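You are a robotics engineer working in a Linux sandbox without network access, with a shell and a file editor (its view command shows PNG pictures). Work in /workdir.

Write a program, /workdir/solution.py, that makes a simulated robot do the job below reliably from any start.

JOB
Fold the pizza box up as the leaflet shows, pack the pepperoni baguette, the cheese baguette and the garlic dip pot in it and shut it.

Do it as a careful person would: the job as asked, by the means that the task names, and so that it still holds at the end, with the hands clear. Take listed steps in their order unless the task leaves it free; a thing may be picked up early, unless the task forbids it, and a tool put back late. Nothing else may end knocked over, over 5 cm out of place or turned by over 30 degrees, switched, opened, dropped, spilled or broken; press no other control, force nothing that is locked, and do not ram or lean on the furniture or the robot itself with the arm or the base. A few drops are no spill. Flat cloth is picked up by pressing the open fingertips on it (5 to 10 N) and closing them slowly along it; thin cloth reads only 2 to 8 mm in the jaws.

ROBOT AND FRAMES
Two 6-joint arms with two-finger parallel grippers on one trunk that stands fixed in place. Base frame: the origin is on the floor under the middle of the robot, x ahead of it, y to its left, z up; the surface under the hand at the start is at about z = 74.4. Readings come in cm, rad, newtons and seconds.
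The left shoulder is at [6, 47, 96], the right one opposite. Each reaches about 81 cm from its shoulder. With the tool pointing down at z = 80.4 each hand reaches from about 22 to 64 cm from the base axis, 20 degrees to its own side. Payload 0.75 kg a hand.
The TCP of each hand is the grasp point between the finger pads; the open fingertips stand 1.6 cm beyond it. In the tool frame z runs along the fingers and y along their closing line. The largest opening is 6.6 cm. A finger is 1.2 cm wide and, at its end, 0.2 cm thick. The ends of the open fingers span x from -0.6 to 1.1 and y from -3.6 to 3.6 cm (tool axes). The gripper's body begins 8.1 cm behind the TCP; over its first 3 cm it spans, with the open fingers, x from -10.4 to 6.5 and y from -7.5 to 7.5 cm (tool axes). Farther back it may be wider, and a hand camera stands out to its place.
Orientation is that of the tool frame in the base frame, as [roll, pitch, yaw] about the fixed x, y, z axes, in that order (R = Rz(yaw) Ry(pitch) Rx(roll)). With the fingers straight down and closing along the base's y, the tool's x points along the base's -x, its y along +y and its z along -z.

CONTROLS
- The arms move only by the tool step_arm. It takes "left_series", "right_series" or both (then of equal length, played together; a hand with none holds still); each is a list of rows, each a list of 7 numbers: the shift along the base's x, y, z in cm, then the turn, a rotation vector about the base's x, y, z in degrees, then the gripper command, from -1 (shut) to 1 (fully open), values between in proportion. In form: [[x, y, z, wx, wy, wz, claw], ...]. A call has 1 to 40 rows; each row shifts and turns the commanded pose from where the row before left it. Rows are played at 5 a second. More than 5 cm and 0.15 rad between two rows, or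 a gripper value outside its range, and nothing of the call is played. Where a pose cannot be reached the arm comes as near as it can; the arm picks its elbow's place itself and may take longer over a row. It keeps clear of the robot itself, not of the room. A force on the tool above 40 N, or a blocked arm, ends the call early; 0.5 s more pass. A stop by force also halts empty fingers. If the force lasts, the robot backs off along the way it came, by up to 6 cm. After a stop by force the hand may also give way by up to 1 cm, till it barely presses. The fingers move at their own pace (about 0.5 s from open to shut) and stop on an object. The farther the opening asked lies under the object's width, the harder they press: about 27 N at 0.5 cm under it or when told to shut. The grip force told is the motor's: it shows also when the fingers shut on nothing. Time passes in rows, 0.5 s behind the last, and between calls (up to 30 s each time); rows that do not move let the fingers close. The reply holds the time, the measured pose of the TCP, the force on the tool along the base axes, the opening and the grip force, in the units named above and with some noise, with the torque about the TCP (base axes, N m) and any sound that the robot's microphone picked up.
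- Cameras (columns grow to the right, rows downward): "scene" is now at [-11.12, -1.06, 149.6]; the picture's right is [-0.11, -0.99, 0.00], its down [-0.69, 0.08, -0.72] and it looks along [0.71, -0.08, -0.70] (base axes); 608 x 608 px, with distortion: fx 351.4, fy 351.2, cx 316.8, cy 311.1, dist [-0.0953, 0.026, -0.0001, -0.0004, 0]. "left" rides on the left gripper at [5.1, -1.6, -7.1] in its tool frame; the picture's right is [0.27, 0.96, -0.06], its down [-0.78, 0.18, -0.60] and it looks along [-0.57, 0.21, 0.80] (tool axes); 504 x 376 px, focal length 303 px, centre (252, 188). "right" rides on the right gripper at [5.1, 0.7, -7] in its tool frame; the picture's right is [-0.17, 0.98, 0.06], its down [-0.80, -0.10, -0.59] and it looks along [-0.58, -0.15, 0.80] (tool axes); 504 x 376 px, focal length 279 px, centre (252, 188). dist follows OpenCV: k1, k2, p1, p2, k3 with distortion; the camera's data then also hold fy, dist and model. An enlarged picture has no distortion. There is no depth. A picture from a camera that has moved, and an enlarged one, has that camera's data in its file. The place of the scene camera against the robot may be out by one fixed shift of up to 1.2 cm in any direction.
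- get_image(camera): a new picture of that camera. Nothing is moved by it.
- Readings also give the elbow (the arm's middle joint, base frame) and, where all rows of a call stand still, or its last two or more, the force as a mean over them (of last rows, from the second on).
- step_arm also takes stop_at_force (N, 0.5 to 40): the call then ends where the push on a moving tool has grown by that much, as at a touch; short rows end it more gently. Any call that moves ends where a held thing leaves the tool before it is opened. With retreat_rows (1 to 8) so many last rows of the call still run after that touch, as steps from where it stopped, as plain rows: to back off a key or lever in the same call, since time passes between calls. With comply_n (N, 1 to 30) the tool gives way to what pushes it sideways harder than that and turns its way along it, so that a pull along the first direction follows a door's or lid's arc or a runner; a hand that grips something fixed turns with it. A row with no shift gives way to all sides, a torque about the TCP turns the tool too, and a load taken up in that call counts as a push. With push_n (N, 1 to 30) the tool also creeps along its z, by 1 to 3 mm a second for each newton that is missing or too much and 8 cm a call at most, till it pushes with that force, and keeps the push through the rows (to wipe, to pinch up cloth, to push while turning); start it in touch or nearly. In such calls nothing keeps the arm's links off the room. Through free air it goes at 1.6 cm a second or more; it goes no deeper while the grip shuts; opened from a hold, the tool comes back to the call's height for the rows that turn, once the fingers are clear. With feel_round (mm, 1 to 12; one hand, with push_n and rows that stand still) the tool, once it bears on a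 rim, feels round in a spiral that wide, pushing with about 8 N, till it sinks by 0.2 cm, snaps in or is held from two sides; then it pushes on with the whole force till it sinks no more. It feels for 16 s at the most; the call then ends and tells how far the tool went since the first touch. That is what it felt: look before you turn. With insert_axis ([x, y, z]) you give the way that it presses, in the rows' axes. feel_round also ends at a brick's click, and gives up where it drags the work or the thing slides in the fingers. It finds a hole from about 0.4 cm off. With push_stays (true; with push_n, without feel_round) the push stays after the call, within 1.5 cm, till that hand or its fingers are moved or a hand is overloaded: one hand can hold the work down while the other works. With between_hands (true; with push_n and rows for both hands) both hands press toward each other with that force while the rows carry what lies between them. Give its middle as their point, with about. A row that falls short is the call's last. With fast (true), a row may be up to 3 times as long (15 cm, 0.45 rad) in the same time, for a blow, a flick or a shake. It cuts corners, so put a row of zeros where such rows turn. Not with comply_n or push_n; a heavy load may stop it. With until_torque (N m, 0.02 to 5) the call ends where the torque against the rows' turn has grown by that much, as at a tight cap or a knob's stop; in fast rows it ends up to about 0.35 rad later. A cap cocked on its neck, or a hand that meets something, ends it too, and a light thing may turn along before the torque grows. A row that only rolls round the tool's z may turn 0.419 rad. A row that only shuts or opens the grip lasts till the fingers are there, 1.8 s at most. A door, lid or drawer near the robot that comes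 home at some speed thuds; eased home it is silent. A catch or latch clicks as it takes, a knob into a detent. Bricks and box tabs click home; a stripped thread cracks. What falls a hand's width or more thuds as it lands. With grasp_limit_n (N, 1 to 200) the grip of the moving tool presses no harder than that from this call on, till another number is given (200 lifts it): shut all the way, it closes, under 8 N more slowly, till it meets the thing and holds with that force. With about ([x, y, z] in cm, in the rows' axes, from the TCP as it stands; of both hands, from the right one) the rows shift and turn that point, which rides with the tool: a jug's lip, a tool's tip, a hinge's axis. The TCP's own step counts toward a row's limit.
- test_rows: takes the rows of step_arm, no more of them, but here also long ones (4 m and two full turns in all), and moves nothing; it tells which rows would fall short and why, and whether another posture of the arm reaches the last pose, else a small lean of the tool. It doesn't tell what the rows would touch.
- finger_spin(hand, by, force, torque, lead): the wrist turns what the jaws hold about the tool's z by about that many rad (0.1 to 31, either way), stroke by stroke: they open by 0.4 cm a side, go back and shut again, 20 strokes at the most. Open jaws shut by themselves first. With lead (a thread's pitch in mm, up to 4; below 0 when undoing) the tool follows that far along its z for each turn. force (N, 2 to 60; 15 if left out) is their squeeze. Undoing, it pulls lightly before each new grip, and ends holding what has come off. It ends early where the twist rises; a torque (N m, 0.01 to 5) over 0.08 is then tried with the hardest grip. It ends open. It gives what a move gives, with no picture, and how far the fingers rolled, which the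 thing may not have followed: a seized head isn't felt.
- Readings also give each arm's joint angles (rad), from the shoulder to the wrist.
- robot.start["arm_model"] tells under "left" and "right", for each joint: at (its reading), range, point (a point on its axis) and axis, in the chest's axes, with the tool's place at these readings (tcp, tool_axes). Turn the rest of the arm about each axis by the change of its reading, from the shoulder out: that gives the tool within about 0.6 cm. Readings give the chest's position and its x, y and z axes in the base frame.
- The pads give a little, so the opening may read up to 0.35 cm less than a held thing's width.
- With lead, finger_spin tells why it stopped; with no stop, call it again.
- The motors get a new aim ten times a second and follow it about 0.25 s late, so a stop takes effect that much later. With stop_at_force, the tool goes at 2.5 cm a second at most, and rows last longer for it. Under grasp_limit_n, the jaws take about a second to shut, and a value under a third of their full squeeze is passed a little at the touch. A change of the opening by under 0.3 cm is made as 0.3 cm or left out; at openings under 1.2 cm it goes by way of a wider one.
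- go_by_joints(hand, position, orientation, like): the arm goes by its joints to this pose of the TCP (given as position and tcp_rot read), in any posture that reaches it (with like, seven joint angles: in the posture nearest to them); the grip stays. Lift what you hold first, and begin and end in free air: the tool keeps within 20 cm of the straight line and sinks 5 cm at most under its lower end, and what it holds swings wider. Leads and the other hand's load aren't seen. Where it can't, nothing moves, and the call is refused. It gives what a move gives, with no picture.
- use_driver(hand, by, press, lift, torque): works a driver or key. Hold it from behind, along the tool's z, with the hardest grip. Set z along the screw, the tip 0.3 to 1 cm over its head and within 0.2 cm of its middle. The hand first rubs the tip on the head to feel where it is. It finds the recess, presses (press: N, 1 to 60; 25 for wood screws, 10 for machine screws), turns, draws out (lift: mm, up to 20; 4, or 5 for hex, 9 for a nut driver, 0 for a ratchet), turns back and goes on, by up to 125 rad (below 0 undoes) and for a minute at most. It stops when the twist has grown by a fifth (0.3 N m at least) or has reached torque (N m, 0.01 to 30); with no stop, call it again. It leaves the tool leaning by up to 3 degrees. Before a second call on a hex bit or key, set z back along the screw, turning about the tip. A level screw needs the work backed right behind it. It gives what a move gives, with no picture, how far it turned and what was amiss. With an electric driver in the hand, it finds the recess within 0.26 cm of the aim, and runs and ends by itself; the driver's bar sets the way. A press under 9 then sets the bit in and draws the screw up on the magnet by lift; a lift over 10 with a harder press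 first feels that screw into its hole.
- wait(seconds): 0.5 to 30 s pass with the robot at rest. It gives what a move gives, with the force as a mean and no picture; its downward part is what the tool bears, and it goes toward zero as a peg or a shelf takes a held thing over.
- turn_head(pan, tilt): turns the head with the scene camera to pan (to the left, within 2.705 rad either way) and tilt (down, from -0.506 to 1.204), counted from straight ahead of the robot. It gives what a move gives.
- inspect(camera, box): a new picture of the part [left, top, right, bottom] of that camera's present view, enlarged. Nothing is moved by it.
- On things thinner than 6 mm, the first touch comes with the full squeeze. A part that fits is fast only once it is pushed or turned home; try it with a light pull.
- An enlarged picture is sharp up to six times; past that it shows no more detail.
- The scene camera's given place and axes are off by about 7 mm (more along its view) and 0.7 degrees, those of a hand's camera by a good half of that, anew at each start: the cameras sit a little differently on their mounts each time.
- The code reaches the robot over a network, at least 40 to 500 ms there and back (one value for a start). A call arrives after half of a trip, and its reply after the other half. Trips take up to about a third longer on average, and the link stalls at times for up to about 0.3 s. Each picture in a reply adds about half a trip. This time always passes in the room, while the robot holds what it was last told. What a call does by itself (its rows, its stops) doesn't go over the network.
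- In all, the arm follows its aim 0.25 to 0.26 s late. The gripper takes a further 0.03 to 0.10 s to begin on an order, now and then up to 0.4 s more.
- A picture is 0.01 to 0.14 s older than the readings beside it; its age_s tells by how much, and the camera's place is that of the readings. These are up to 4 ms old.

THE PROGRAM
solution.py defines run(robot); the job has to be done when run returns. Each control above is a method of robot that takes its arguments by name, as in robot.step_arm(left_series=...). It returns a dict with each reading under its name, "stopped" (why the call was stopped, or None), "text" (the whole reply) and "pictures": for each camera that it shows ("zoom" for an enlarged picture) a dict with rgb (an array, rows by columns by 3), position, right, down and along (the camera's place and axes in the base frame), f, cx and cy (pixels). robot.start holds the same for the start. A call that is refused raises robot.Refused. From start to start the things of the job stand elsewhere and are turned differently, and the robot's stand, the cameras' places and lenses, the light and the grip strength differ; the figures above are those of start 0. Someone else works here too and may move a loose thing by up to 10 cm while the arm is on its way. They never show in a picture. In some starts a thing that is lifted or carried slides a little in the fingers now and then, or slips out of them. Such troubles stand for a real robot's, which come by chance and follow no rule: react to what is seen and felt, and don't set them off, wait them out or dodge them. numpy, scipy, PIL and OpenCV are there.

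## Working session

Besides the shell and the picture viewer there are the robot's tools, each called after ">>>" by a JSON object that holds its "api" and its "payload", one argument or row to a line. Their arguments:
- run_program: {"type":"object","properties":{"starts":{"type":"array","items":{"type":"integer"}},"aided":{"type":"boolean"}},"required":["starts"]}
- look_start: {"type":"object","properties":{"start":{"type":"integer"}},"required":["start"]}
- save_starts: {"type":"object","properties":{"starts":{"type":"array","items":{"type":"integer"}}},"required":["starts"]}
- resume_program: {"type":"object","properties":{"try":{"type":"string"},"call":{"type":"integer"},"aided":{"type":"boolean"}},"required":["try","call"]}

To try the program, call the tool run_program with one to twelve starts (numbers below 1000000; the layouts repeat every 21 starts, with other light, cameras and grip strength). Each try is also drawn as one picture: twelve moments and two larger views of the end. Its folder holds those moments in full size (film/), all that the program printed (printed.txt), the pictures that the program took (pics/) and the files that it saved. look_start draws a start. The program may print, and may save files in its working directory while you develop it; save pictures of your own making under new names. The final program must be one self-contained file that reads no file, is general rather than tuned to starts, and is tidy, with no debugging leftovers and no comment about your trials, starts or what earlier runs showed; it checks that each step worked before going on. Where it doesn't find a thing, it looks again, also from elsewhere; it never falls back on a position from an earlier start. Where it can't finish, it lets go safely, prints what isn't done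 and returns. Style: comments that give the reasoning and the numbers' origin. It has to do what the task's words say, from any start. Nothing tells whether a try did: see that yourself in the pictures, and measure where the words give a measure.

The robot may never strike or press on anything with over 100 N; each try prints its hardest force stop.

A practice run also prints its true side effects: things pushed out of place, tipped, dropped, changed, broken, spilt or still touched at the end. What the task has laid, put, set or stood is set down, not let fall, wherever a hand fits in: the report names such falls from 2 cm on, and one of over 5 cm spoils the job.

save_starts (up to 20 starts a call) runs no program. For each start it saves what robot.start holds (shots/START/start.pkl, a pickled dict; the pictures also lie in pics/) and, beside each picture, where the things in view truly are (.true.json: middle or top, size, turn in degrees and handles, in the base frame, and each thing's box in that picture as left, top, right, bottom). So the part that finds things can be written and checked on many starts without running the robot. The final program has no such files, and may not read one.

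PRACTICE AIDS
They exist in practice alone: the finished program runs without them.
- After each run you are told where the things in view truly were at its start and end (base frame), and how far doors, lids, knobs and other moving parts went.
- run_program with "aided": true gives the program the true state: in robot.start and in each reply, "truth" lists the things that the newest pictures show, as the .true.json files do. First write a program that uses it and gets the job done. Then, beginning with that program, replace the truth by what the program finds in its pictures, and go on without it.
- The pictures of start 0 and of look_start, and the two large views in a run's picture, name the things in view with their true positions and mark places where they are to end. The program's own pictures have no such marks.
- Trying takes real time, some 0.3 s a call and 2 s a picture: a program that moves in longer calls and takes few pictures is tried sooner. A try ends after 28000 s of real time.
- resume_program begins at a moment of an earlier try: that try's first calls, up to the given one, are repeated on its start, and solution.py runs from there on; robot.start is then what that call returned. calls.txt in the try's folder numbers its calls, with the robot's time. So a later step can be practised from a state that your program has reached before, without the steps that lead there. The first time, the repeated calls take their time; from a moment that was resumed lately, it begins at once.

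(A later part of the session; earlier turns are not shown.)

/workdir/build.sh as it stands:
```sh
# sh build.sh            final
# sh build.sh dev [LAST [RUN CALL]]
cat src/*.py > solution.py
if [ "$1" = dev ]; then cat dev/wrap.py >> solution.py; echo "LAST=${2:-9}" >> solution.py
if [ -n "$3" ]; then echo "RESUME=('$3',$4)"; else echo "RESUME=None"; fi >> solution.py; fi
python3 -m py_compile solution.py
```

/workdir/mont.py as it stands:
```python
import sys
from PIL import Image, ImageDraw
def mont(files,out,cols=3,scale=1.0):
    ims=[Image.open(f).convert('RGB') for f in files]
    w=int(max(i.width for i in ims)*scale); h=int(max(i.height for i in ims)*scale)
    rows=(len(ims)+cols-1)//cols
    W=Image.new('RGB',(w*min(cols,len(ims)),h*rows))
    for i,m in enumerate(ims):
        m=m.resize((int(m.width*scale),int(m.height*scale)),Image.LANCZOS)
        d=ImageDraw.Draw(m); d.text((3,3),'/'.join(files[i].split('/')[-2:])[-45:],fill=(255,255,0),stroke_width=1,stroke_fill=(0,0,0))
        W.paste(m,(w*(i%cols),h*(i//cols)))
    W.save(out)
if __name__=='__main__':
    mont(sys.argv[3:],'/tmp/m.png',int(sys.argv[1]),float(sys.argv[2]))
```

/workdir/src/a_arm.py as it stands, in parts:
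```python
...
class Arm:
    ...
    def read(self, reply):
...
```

>>> {"api": "run_program", "payload": {
  "starts": [300,301,302,303,304,305]
}}

```text
start 300: the program ran to its end; ended at 2068 s after 866 calls; force stops 2, the hardest at 40 N; side effects: none; picture: runs/085_start300/film.png
truly, at the start (base frame, cm): pizza box middle [49.4, -14.2, 74.5], turned 3.0 degrees; pepperoni baguette middle [47.4, -46.4, 75.7], turned 11.0 degrees; pizza box inside top [49.3, -14.0, 74.6], turned 3.0 degrees; cheese baguette middle [52.2, -53.0, 75.7], turned -159.0 degrees; garlic dip pot middle [53.8, 34.8, 75.5], turned -149.0 degrees; pizza box left back ear middle [36.1, -1.9, 74.5], turned to 0.0 degrees (shut 90.0, open 0.0); pizza box left lid wing middle [36.3, 11.1, 74.5], turned to 0.0 degrees (shut 90.0, open 0.0); pizza box back wall middle [48.6, -1.1, 74.5], turned to -0.0 degrees (shut 90.0, open 0.0); pizza box left front ear middle [37.6, -28.1, 74.5], turned to -0.0 degrees (shut 90.0, open 0.0); baking tray middle [48.4, -49.8, 74.8], turned -153.0 degrees; pizza box lid middle [47.9, 11.4, 74.5], turned to 0.0 degrees (shut 90.0, open 0.0); pizza box inner wall middle [50.4, -32.7, 74.5], turned to 0.0 degrees (shut 90.0, open 0.0); pizza box left side middle [36.8, -14.9, 74.5], turned to 0.0 degrees (shut 90.0, open 0.0); pizza box wall top middle [50.2, -30.0, 74.5], turned to 0.0 degrees (shut 90.0, open 0.0); pizza box front wall middle [50.1, -27.3, 74.5], turned to -0.0 degrees (shut 90.0, open 0.0); pizza box lid flap middle [47.2, 23.5, 74.5], turned to 0.0 degrees (shut 90.0, open 0.0)
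truly, at the end (base frame, cm): pizza box middle [41.4, -8.4, 74.5], turned -1.0 degrees; garlic dip pot middle [41.9, -2.3, 75.8], turned -149.0 degrees; baking tray middle [48.4, -49.8, 74.8], turned -153.0 degrees
truly, parts that move: pizza box left back ear turns from 90 (shut) to 0 (open) degrees: 0 at the start, -5.1 to 172 on the way, 90.8 at the end; pizza box left lid wing turns from 90 (shut) to 0 (open) degrees: 0 at the start, 0 to 163.4 on the way, 97.1 at the end; pizza box back wall turns from 90 (shut) to 0 (open) degrees: -0 at the start, -0 to 90.7 on the way, 87.6 at the end; pizza box left front ear turns from 90 (shut) to 0 (open) degrees: -0 at the start, -5.1 to 172 on the way, 89.6 at the end; pizza box lid turns from 90 (shut) to 0 (open) degrees: 0 at the start, -3.2 to 93.4 on the way, 93.4 at the end; pizza box inner wall turns from 90 (shut) to 0 (open) degrees: 0 at the start, 0 to 109.8 on the way, 95.4 at the end; pizza box left side turns from 90 (shut) to 0 (open) degrees: 0 at the start, 0 to 137 on the way, 90.3 at the end; pizza box wall top turns from 90 (shut) to 0 (open) degrees: 0 at the start, 0 to 100.4 on the way, 83.7 at the end
The box is folded, packed and shut.

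start 301: the program ran to its end; ended at 1943 s after 848 calls; force stops 2, the hardest at 40 N; side effects: none; picture: runs/085_start301/film.png
truly, at the start (base frame, cm): pizza box middle [44.0, -5.6, 74.3], turned 34.0 degrees; pepperoni baguette middle [52.1, -36.6, 75.4], turned -149.0 degrees; pizza box inside top [43.9, -5.4, 74.5], turned 34.0 degrees; cheese baguette middle [52.5, -46.8, 75.4], turned 11.0 degrees; garlic dip pot middle [32.9, 46.6, 75.4], turned 112.0 degrees; pizza box left front ear middle [41.0, -23.6, 74.3], turned to 0.0 degrees (shut 90.0, open 0.0); pizza box wall top middle [52.8, -18.7, 74.3], turned to -0.0 degrees (shut 90.0, open 0.0); pizza box left side middle [33.6, -12.6, 74.3], turned to 0.0 degrees (shut 90.0, open 0.0); pizza box inner wall middle [54.3, -20.9, 74.3], turned to 0.0 degrees (shut 90.0, open 0.0); pizza box front wall middle [51.3, -16.4, 74.3], turned to -0.0 degrees (shut 90.0, open 0.0); baking tray middle [52.1, -39.8, 74.6], turned -173.0 degrees; pizza box left back ear middle [26.4, -1.7, 74.3], turned to 0.0 degrees (shut 90.0, open 0.0); pizza box back wall middle [36.7, 5.3, 74.3], turned to -0.0 degrees (shut 90.0, open 0.0); pizza box left lid wing middle [19.9, 9.5, 74.3], turned to 0.0 degrees (shut 90.0, open 0.0); pizza box lid middle [29.7, 15.7, 74.3], turned to -0.0 degrees (shut 90.0, open 0.0); pizza box right front ear middle [61.8, -9.6, 74.3], turned to -0.0 degrees (shut 90.0, open 0.0)
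truly, at the end (base frame, cm): pizza box middle [42.6, -9.1, 74.3], turned -1.0 degrees; garlic dip pot middle [42.7, -2.9, 75.7], turned 113.0 degrees; baking tray middle [52.1, -39.8, 74.6], turned -173.0 degrees
truly, parts that move: pizza box left front ear turns from 90 (shut) to 0 (open) degrees: 0 at the start, -11.6 to 172 on the way, 89.6 at the end; pizza box wall top turns from 90 (shut) to 0 (open) degrees: -0 at the start, -0 to 105.7 on the way, 83.6 at the end; pizza box left side turns from 90 (shut) to 0 (open) degrees: 0 at the start, 0 to 140 on the way, 90.4 at the end; pizza box inner wall turns from 90 (shut) to 0 (open) degrees: 0 at the start, 0 to 109.9 on the way, 95.5 at the end; pizza box front wall turns from 90 (shut) to 0 (open) degrees: -0 at the start, -2.1 to 90.8 on the way, 89.4 at the end; pizza box left back ear turns from 90 (shut) to 0 (open) degrees: 0 at the start, -11.6 to 172 on the way, 90.2 at the end; pizza box back wall turns from 90 (shut) to 0 (open) degrees: -0 at the start, -0.1 to 90.6 on the way, 87.6 at the end; pizza box left lid wing turns from 90 (shut) to 0 (open) degrees: 0 at the start, 0 to 164.3 on the way, 97.1 at the end
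The box is folded, packed and shut.

start 302: the program ran to its end; ended at 1806 s after 706 calls; force stops 1, the hardest at 40 N; side effects: none; picture: runs/085_start302/film.png
truly, at the start (base frame, cm): pizza box middle [46.3, -7.0, 75.1], turned 5.0 degrees; pepperoni baguette middle [57.2, -37.8, 76.2], turned -140.0 degrees; pizza box inside top [46.2, -6.8, 75.2], turned 5.0 degrees; cheese baguette middle [62.1, -42.6, 76.2], turned -146.0 degrees; garlic dip pot middle [22.3, 38.7, 76.1], turned 11.0 degrees; pizza box left back ear middle [32.7, 5.0, 75.1], turned to 0.0 degrees (shut 90.0, open 0.0); pizza box left lid wing middle [32.6, 18.0, 75.1], turned to 0.0 degrees (shut 90.0, open 0.0); pizza box left side middle [33.7, -8.0, 75.1], turned to 0.0 degrees (shut 90.0, open 0.0); pizza box left front ear middle [34.8, -21.2, 75.1], turned to -0.0 degrees (shut 90.0, open 0.0); pizza box back wall middle [45.2, 6.1, 75.1], turned to -0.0 degrees (shut 90.0, open 0.0); pizza box lid middle [44.2, 18.6, 75.1], turned to 0.0 degrees (shut 90.0, open 0.0); pizza box inner wall middle [47.8, -25.4, 75.1], turned to 0.0 degrees (shut 90.0, open 0.0); pizza box wall top middle [47.5, -22.7, 75.1], turned to 0.0 degrees (shut 90.0, open 0.0); pizza box front wall middle [47.3, -20.0, 75.1], turned to -0.0 degrees (shut 90.0, open 0.0); pizza box lid flap middle [43.2, 30.6, 75.1], turned to 0.0 degrees (shut 90.0, open 0.0); pizza box right back ear middle [57.7, 7.0, 75.1], turned to 0.0 degrees (shut 90.0, open 0.0)
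truly, at the end (base frame, cm): pizza box middle [41.7, -14.5, 75.1], turned -2.0 degrees; garlic dip pot middle [41.7, -8.7, 76.4], turned 115.0 degrees; pizza box wall top middle [41.4, -24.9, 79.9], turned to 84.1 degrees (shut 90.0, open 0.0); pizza box front wall middle [41.3, -25.2, 77.5], turned to 89.4 degrees (shut 90.0, open 0.0); pizza box inner wall middle [41.4, -24.5, 77.6], turned to 95.0 degrees (shut 90.0, open 0.0); pizza box lid flap middle [41.4, -24.0, 77.4], turned to 85.8 degrees (shut 90.0, open 0.0); baking tray middle [59.5, -41.2, 75.4], turned 59.0 degrees
truly, parts that move: pizza box left back ear turns from 90 (shut) to 0 (open) degrees: 0 at the start, -11.7 to 172 on the way, 89.4 at the end; pizza box left lid wing turns from 90 (shut) to 0 (open) degrees: 0 at the start, -0.2 to 166.5 on the way, 98.8 at the end; pizza box left side turns from 90 (shut) to 0 (open) degrees: 0 at the start, 0 to 140.1 on the way, 89.7 at the end; pizza box left front ear turns from 90 (shut) to 0 (open) degrees: -0 at the start, -11.7 to 172 on the way, 89.6 at the end; pizza box back wall turns from 90 (shut) to 0 (open) degrees: -0 at the start, -5.2 to 90.7 on the way, 87.5 at the end; pizza box lid turns from 90 (shut) to 0 (open) degrees: 0 at the start, -2.5 to 94 on the way, 94 at the end; pizza box inner wall turns from 90 (shut) to 0 (open) degrees: 0 at the start, 0 to 108.7 on the way, 95 at the end; pizza box wall top turns from 90 (shut) to 0 (open) degrees: 0 at the start, 0 to 103.3 on the way, 84.1 at the end
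The box is folded, packed and shut.

start 303: the program ran to its end; ended at 1735 s after 758 calls; force stops 1, the hardest at 40 N; side effects: none; picture: runs/085_start303/film.png
truly, at the start (base frame, cm): pizza box middle [42.9, -2.8, 74.4], turned 1.0 degrees; pepperoni baguette middle [55.3, -37.5, 75.6], turned 64.0 degrees; pizza box inside top [42.9, -2.6, 74.5], turned 1.0 degrees; cheese baguette middle [58.1, -49.3, 75.6], turned -127.0 degrees; garlic dip pot middle [58.8, 42.0, 75.4], turned 92.0 degrees; pizza box left back ear middle [30.1, 10.0, 74.4], turned to 0.0 degrees (shut 90.0, open 0.0); pizza box back wall middle [42.7, 10.3, 74.4], turned to -0.0 degrees (shut 90.0, open 0.0); pizza box left side middle [30.4, -3.0, 74.4], turned to 0.0 degrees (shut 90.0, open 0.0); pizza box left lid wing middle [30.8, 22.9, 74.4], turned to 0.0 degrees (shut 90.0, open 0.0); pizza box lid middle [42.4, 22.9, 74.4], turned to 0.0 degrees (shut 90.0, open 0.0); pizza box left front ear middle [30.7, -16.3, 74.4], turned to -0.0 degrees (shut 90.0, open 0.0); pizza box right back ear middle [55.2, 10.5, 74.4], turned to 0.0 degrees (shut 90.0, open 0.0); pizza box wall top middle [43.3, -18.6, 74.4], turned to 0.0 degrees (shut 90.0, open 0.0); pizza box front wall middle [43.2, -15.8, 74.4], turned to -0.0 degrees (shut 90.0, open 0.0); pizza box inner wall middle [43.3, -21.3, 74.4], turned to 0.0 degrees (shut 90.0, open 0.0); pizza box right side middle [55.5, -2.5, 74.4], turned to 0.0 degrees (shut 90.0, open 0.0)
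truly, at the end (base frame, cm): pizza box middle [42.1, -9.5, 74.4], turned 0.0 degrees; garlic dip pot middle [42.1, -3.6, 75.7], turned 93.0 degrees; baking tray middle [56.1, -43.1, 74.8], turned 36.0 degrees
truly, parts that move: pizza box left back ear turns from 90 (shut) to 0 (open) degrees: 0 at the start, -1.9 to 172 on the way, 90.2 at the end; pizza box back wall turns from 90 (shut) to 0 (open) degrees: -0 at the start, -2.8 to 90.7 on the way, 88.1 at the end; pizza box left side turns from 90 (shut) to 0 (open) degrees: 0 at the start, 0 to 135.3 on the way, 89.2 at the end; pizza box left lid wing turns from 90 (shut) to 0 (open) degrees: 0 at the start, 0 to 155 on the way, 90.3 at the end; pizza box lid turns from 90 (shut) to 0 (open) degrees: 0 at the start, -2.3 to 93.2 on the way, 93.2 at the end; pizza box left front ear turns from 90 (shut) to 0 (open) degrees: -0 at the start, -2 to 172 on the way, 89.6 at the end; pizza box right back ear turns from 90 (shut) to 0 (open) degrees: 0 at the start, -17.5 to 172 on the way, 90.4 at the end; pizza box wall top turns from 90 (shut) to 0 (open) degrees: 0 at the start, -0.1 to 104.7 on the way, 84.3 at the end
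The box is folded, packed and shut.

start 304: the program ran to its end; ended at 1948 s after 807 calls; force stops 1, the hardest at 40 N; side effects: none; picture: runs/085_start304/film.png
truly, at the start (base frame, cm): pizza box middle [45.2, -4.6, 73.3], turned 18.0 degrees; pepperoni baguette middle [44.7, -43.3, 74.5], turned 118.0 degrees; pizza box inside top [45.1, -4.4, 73.5], turned 18.0 degrees; cheese baguette middle [35.7, -47.9, 74.5], turned 71.0 degrees; garlic dip pot middle [56.7, 35.1, 74.5], turned -134.0 degrees; pizza box left back ear middle [29.2, 3.8, 73.3], turned to 0.0 degrees (shut 90.0, open 0.0); pizza box left front ear middle [37.4, -21.1, 73.3], turned to -0.0 degrees (shut 90.0, open 0.0); pizza box left side middle [33.3, -8.5, 73.3], turned to 0.0 degrees (shut 90.0, open 0.0); pizza box back wall middle [41.1, 7.8, 73.3], turned to -0.0 degrees (shut 90.0, open 0.0); pizza box left lid wing middle [26.0, 16.4, 73.3], turned to 0.0 degrees (shut 90.0, open 0.0); pizza box front wall middle [49.3, -17.0, 73.3], turned to -0.0 degrees (shut 90.0, open 0.0); pizza box wall top middle [50.2, -19.6, 73.3], turned to 0.0 degrees (shut 90.0, open 0.0); pizza box inner wall middle [51.0, -22.1, 73.3], turned to 0.0 degrees (shut 90.0, open 0.0); pizza box lid middle [37.2, 19.8, 73.3], turned to 0.0 degrees (shut 90.0, open 0.0); baking tray middle [39.9, -46.0, 73.7], turned -66.0 degrees; pizza box right back ear middle [53.0, 11.7, 73.3], turned to 0.0 degrees (shut 90.0, open 0.0)
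truly, at the end (base frame, cm): pizza box middle [42.4, -9.1, 73.3], turned 0.0 degrees; garlic dip pot middle [42.6, -3.1, 74.8], turned -135.0 degrees; baking tray middle [39.9, -46.0, 73.7], turned -66.0 degrees
truly, parts that move: pizza box left back ear turns from 90 (shut) to 0 (open) degrees: 0 at the start, -8.2 to 172 on the way, 89.5 at the end; pizza box left front ear turns from 90 (shut) to 0 (open) degrees: -0 at the start, -8.2 to 172 on the way, 89.6 at the end; pizza box left side turns from 90 (shut) to 0 (open) degrees: 0 at the start, 0 to 138.4 on the way, 90.7 at the end; pizza box back wall turns from 90 (shut) to 0 (open) degrees: -0 at the start, -1.9 to 90.7 on the way, 87.5 at the end; pizza box left lid wing turns from 90 (shut) to 0 (open) degrees: 0 at the start, 0 to 160.1 on the way, 93.6 at the end; pizza box front wall turns from 90 (shut) to 0 (open) degrees: -0 at the start, -1.8 to 90.7 on the way, 89.5 at the end; pizza box wall top turns from 90 (shut) to 0 (open) degrees: 0 at the start, 0 to 101.8 on the way, 82.7 at the end; pizza box inner wall turns from 90 (shut) to 0 (open) degrees: 0 at the start, 0 to 109.4 on the way, 96.4 at the end
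The box is folded, packed and shut.

start 305: the program ran to its end; ended at 1935 s after 868 calls; force stops 0; side effects: none; picture: runs/085_start305/film.png
truly, at the start (base frame, cm): pizza box middle [36.1, -9.1, 73.5], turned -15.0 degrees; pepperoni baguette middle [33.3, -46.5, 74.6], turned -25.0 degrees; pizza box inside top [36.2, -8.9, 73.6], turned -15.0 degrees; cheese baguette middle [35.2, -39.5, 74.6], turned 163.0 degrees; garlic dip pot middle [27.7, 20.2, 74.5], turned 157.0 degrees; pizza box left side middle [24.0, -5.9, 73.5], turned to 0.0 degrees (shut 90.0, open 0.0); pizza box left back ear middle [27.3, 6.7, 73.5], turned to 0.0 degrees (shut 90.0, open 0.0); pizza box back wall middle [39.4, 3.5, 73.5], turned to -0.0 degrees (shut 90.0, open 0.0); pizza box left front ear middle [20.6, -18.7, 73.5], turned to -0.0 degrees (shut 90.0, open 0.0); pizza box front wall middle [32.8, -21.8, 73.5], turned to -0.0 degrees (shut 90.0, open 0.0); pizza box wall top middle [32.1, -24.4, 73.5], turned to 0.0 degrees (shut 90.0, open 0.0); pizza box right side middle [48.3, -12.3, 73.5], turned to 0.0 degrees (shut 90.0, open 0.0); pizza box left lid wing middle [31.5, 18.9, 73.5], turned to 0.0 degrees (shut 90.0, open 0.0); pizza box lid middle [42.6, 15.7, 73.5], turned to 0.0 degrees (shut 90.0, open 0.0); pizza box right back ear middle [51.6, 0.3, 73.5], turned to 0.0 degrees (shut 90.0, open 0.0); pizza box inner wall middle [31.4, -27.0, 73.5], turned to 0.0 degrees (shut 90.0, open 0.0)
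truly, at the end (base frame, cm): pizza box middle [43.5, -6.5, 73.5], turned -9.0 degrees; garlic dip pot middle [44.6, -0.4, 74.8], turned -159.0 degrees; baking tray middle [34.1, -44.2, 73.8], turned -32.0 degrees
truly, parts that move: pizza box left side turns from 90 (shut) to 0 (open) degrees: 0 at the start, 0 to 138.6 on the way, 90.2 at the end; pizza box left back ear turns from 90 (shut) to 0 (open) degrees: 0 at the start, -8.8 to 172 on the way, 91.5 at the end; pizza box back wall turns from 90 (shut) to 0 (open) degrees: -0 at the start, -3 to 90.7 on the way, 88.8 at the end; pizza box left front ear turns from 90 (shut) to 0 (open) degrees: -0 at the start, -8.8 to 172 on the way, 89.6 at the end; pizza box front wall turns from 90 (shut) to 0 (open) degrees: -0 at the start, -1.5 to 90.9 on the way, 89.4 at the end; pizza box wall top turns from 90 (shut) to 0 (open) degrees: 0 at the start, 0 to 101.9 on the way, 84.9 at the end; pizza box right side turns from 90 (shut) to 0 (open) degrees: 0 at the start, -8.2 to 136.8 on the way, 91.4 at the end; pizza box left lid wing turns from 90 (shut) to 0 (open) degrees: 0 at the start, -1.5 to 163.2 on the way, 96.7 at the end
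The box is folded, packed and shut.
```

```bash
cd /workdir && for s in 300 301 302 303 304 305; do ls runs/085_start$s/pics/*zoom.png | sort -V | tail -2; done > /tmp/fl.txt; python3 mont.py 4 0.55 $(cat /tmp/fl.txt); grep -n "LOWER_LIMIT\|UPPER_LIMIT" -B3 -A3 src/*.py
```

```text
src/a_arm.py-43-# Lengths (cm) and the upper arm's crank (rad), from robot.start["arm_model"].
src/a_arm.py-44-SHOULDER = {"left": np.array([6.0, 47.0, 96.0]), "right": np.array([6.0, -47.0, 96.0])}
src/a_arm.py-45-UPPER_ARM, CRANK, FOREARM, HAND = 30.585, 0.196, 30.0, 19.97
src/a_arm.py:46:LOWER_LIMIT = np.array([-3.05, -1.81, 0.03, -3.05, -1.83, -3.05])
src/a_arm.py:47:UPPER_LIMIT = np.array([3.05, 1.22, 3.10, 3.05, 2.19, 3.05])
src/a_arm.py-48-# All poses below are those of the point midway between the fingertips. This is
src/a_arm.py-49-# its place in the tool frame, as the hand cameras see the fingers' ends.
src/a_arm.py-50-TIP = np.array([0.25, 0.0, 1.52])
```

View /tmp/m.png

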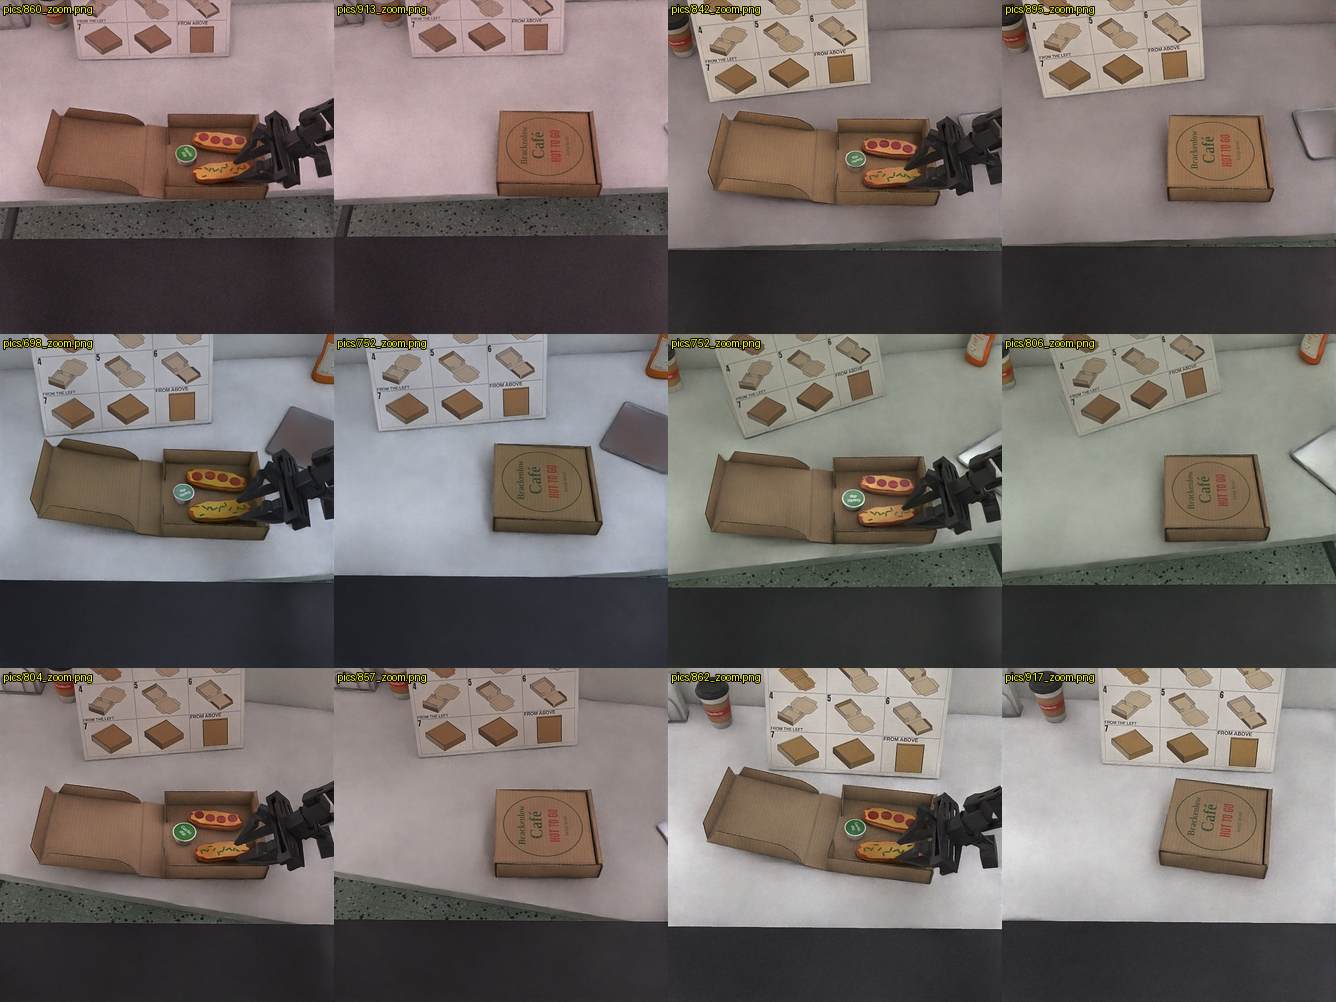

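```bash
cd /workdir && sed -i '/^LOWER_LIMIT = /d;/^UPPER_LIMIT = /d' src/a_arm.py && sh build.sh && diff solution.py bak/084/solution.py; python3 -c "import ast;ast.parse(open('solution.py').read())"; wc -l solution.py; grep -n "open(\|truth\|pickle\|imwrite\|\.save(" solution.py; grep -n -i "start [0-9]\|trial\|earlier run\|debug\|TODO" solution.py; mkdir -p bak/086 && cp solution.py bak/086/ && cp -r src bak/086/
```

```text
45a46,47
> LOWER_LIMIT = np.array([-3.05, -1.81, 0.03, -3.05, -1.83, -3.05])
> UPPER_LIMIT = np.array([3.05, 1.22, 3.10, 3.05, 2.19, 3.05])
1741 solution.py
```

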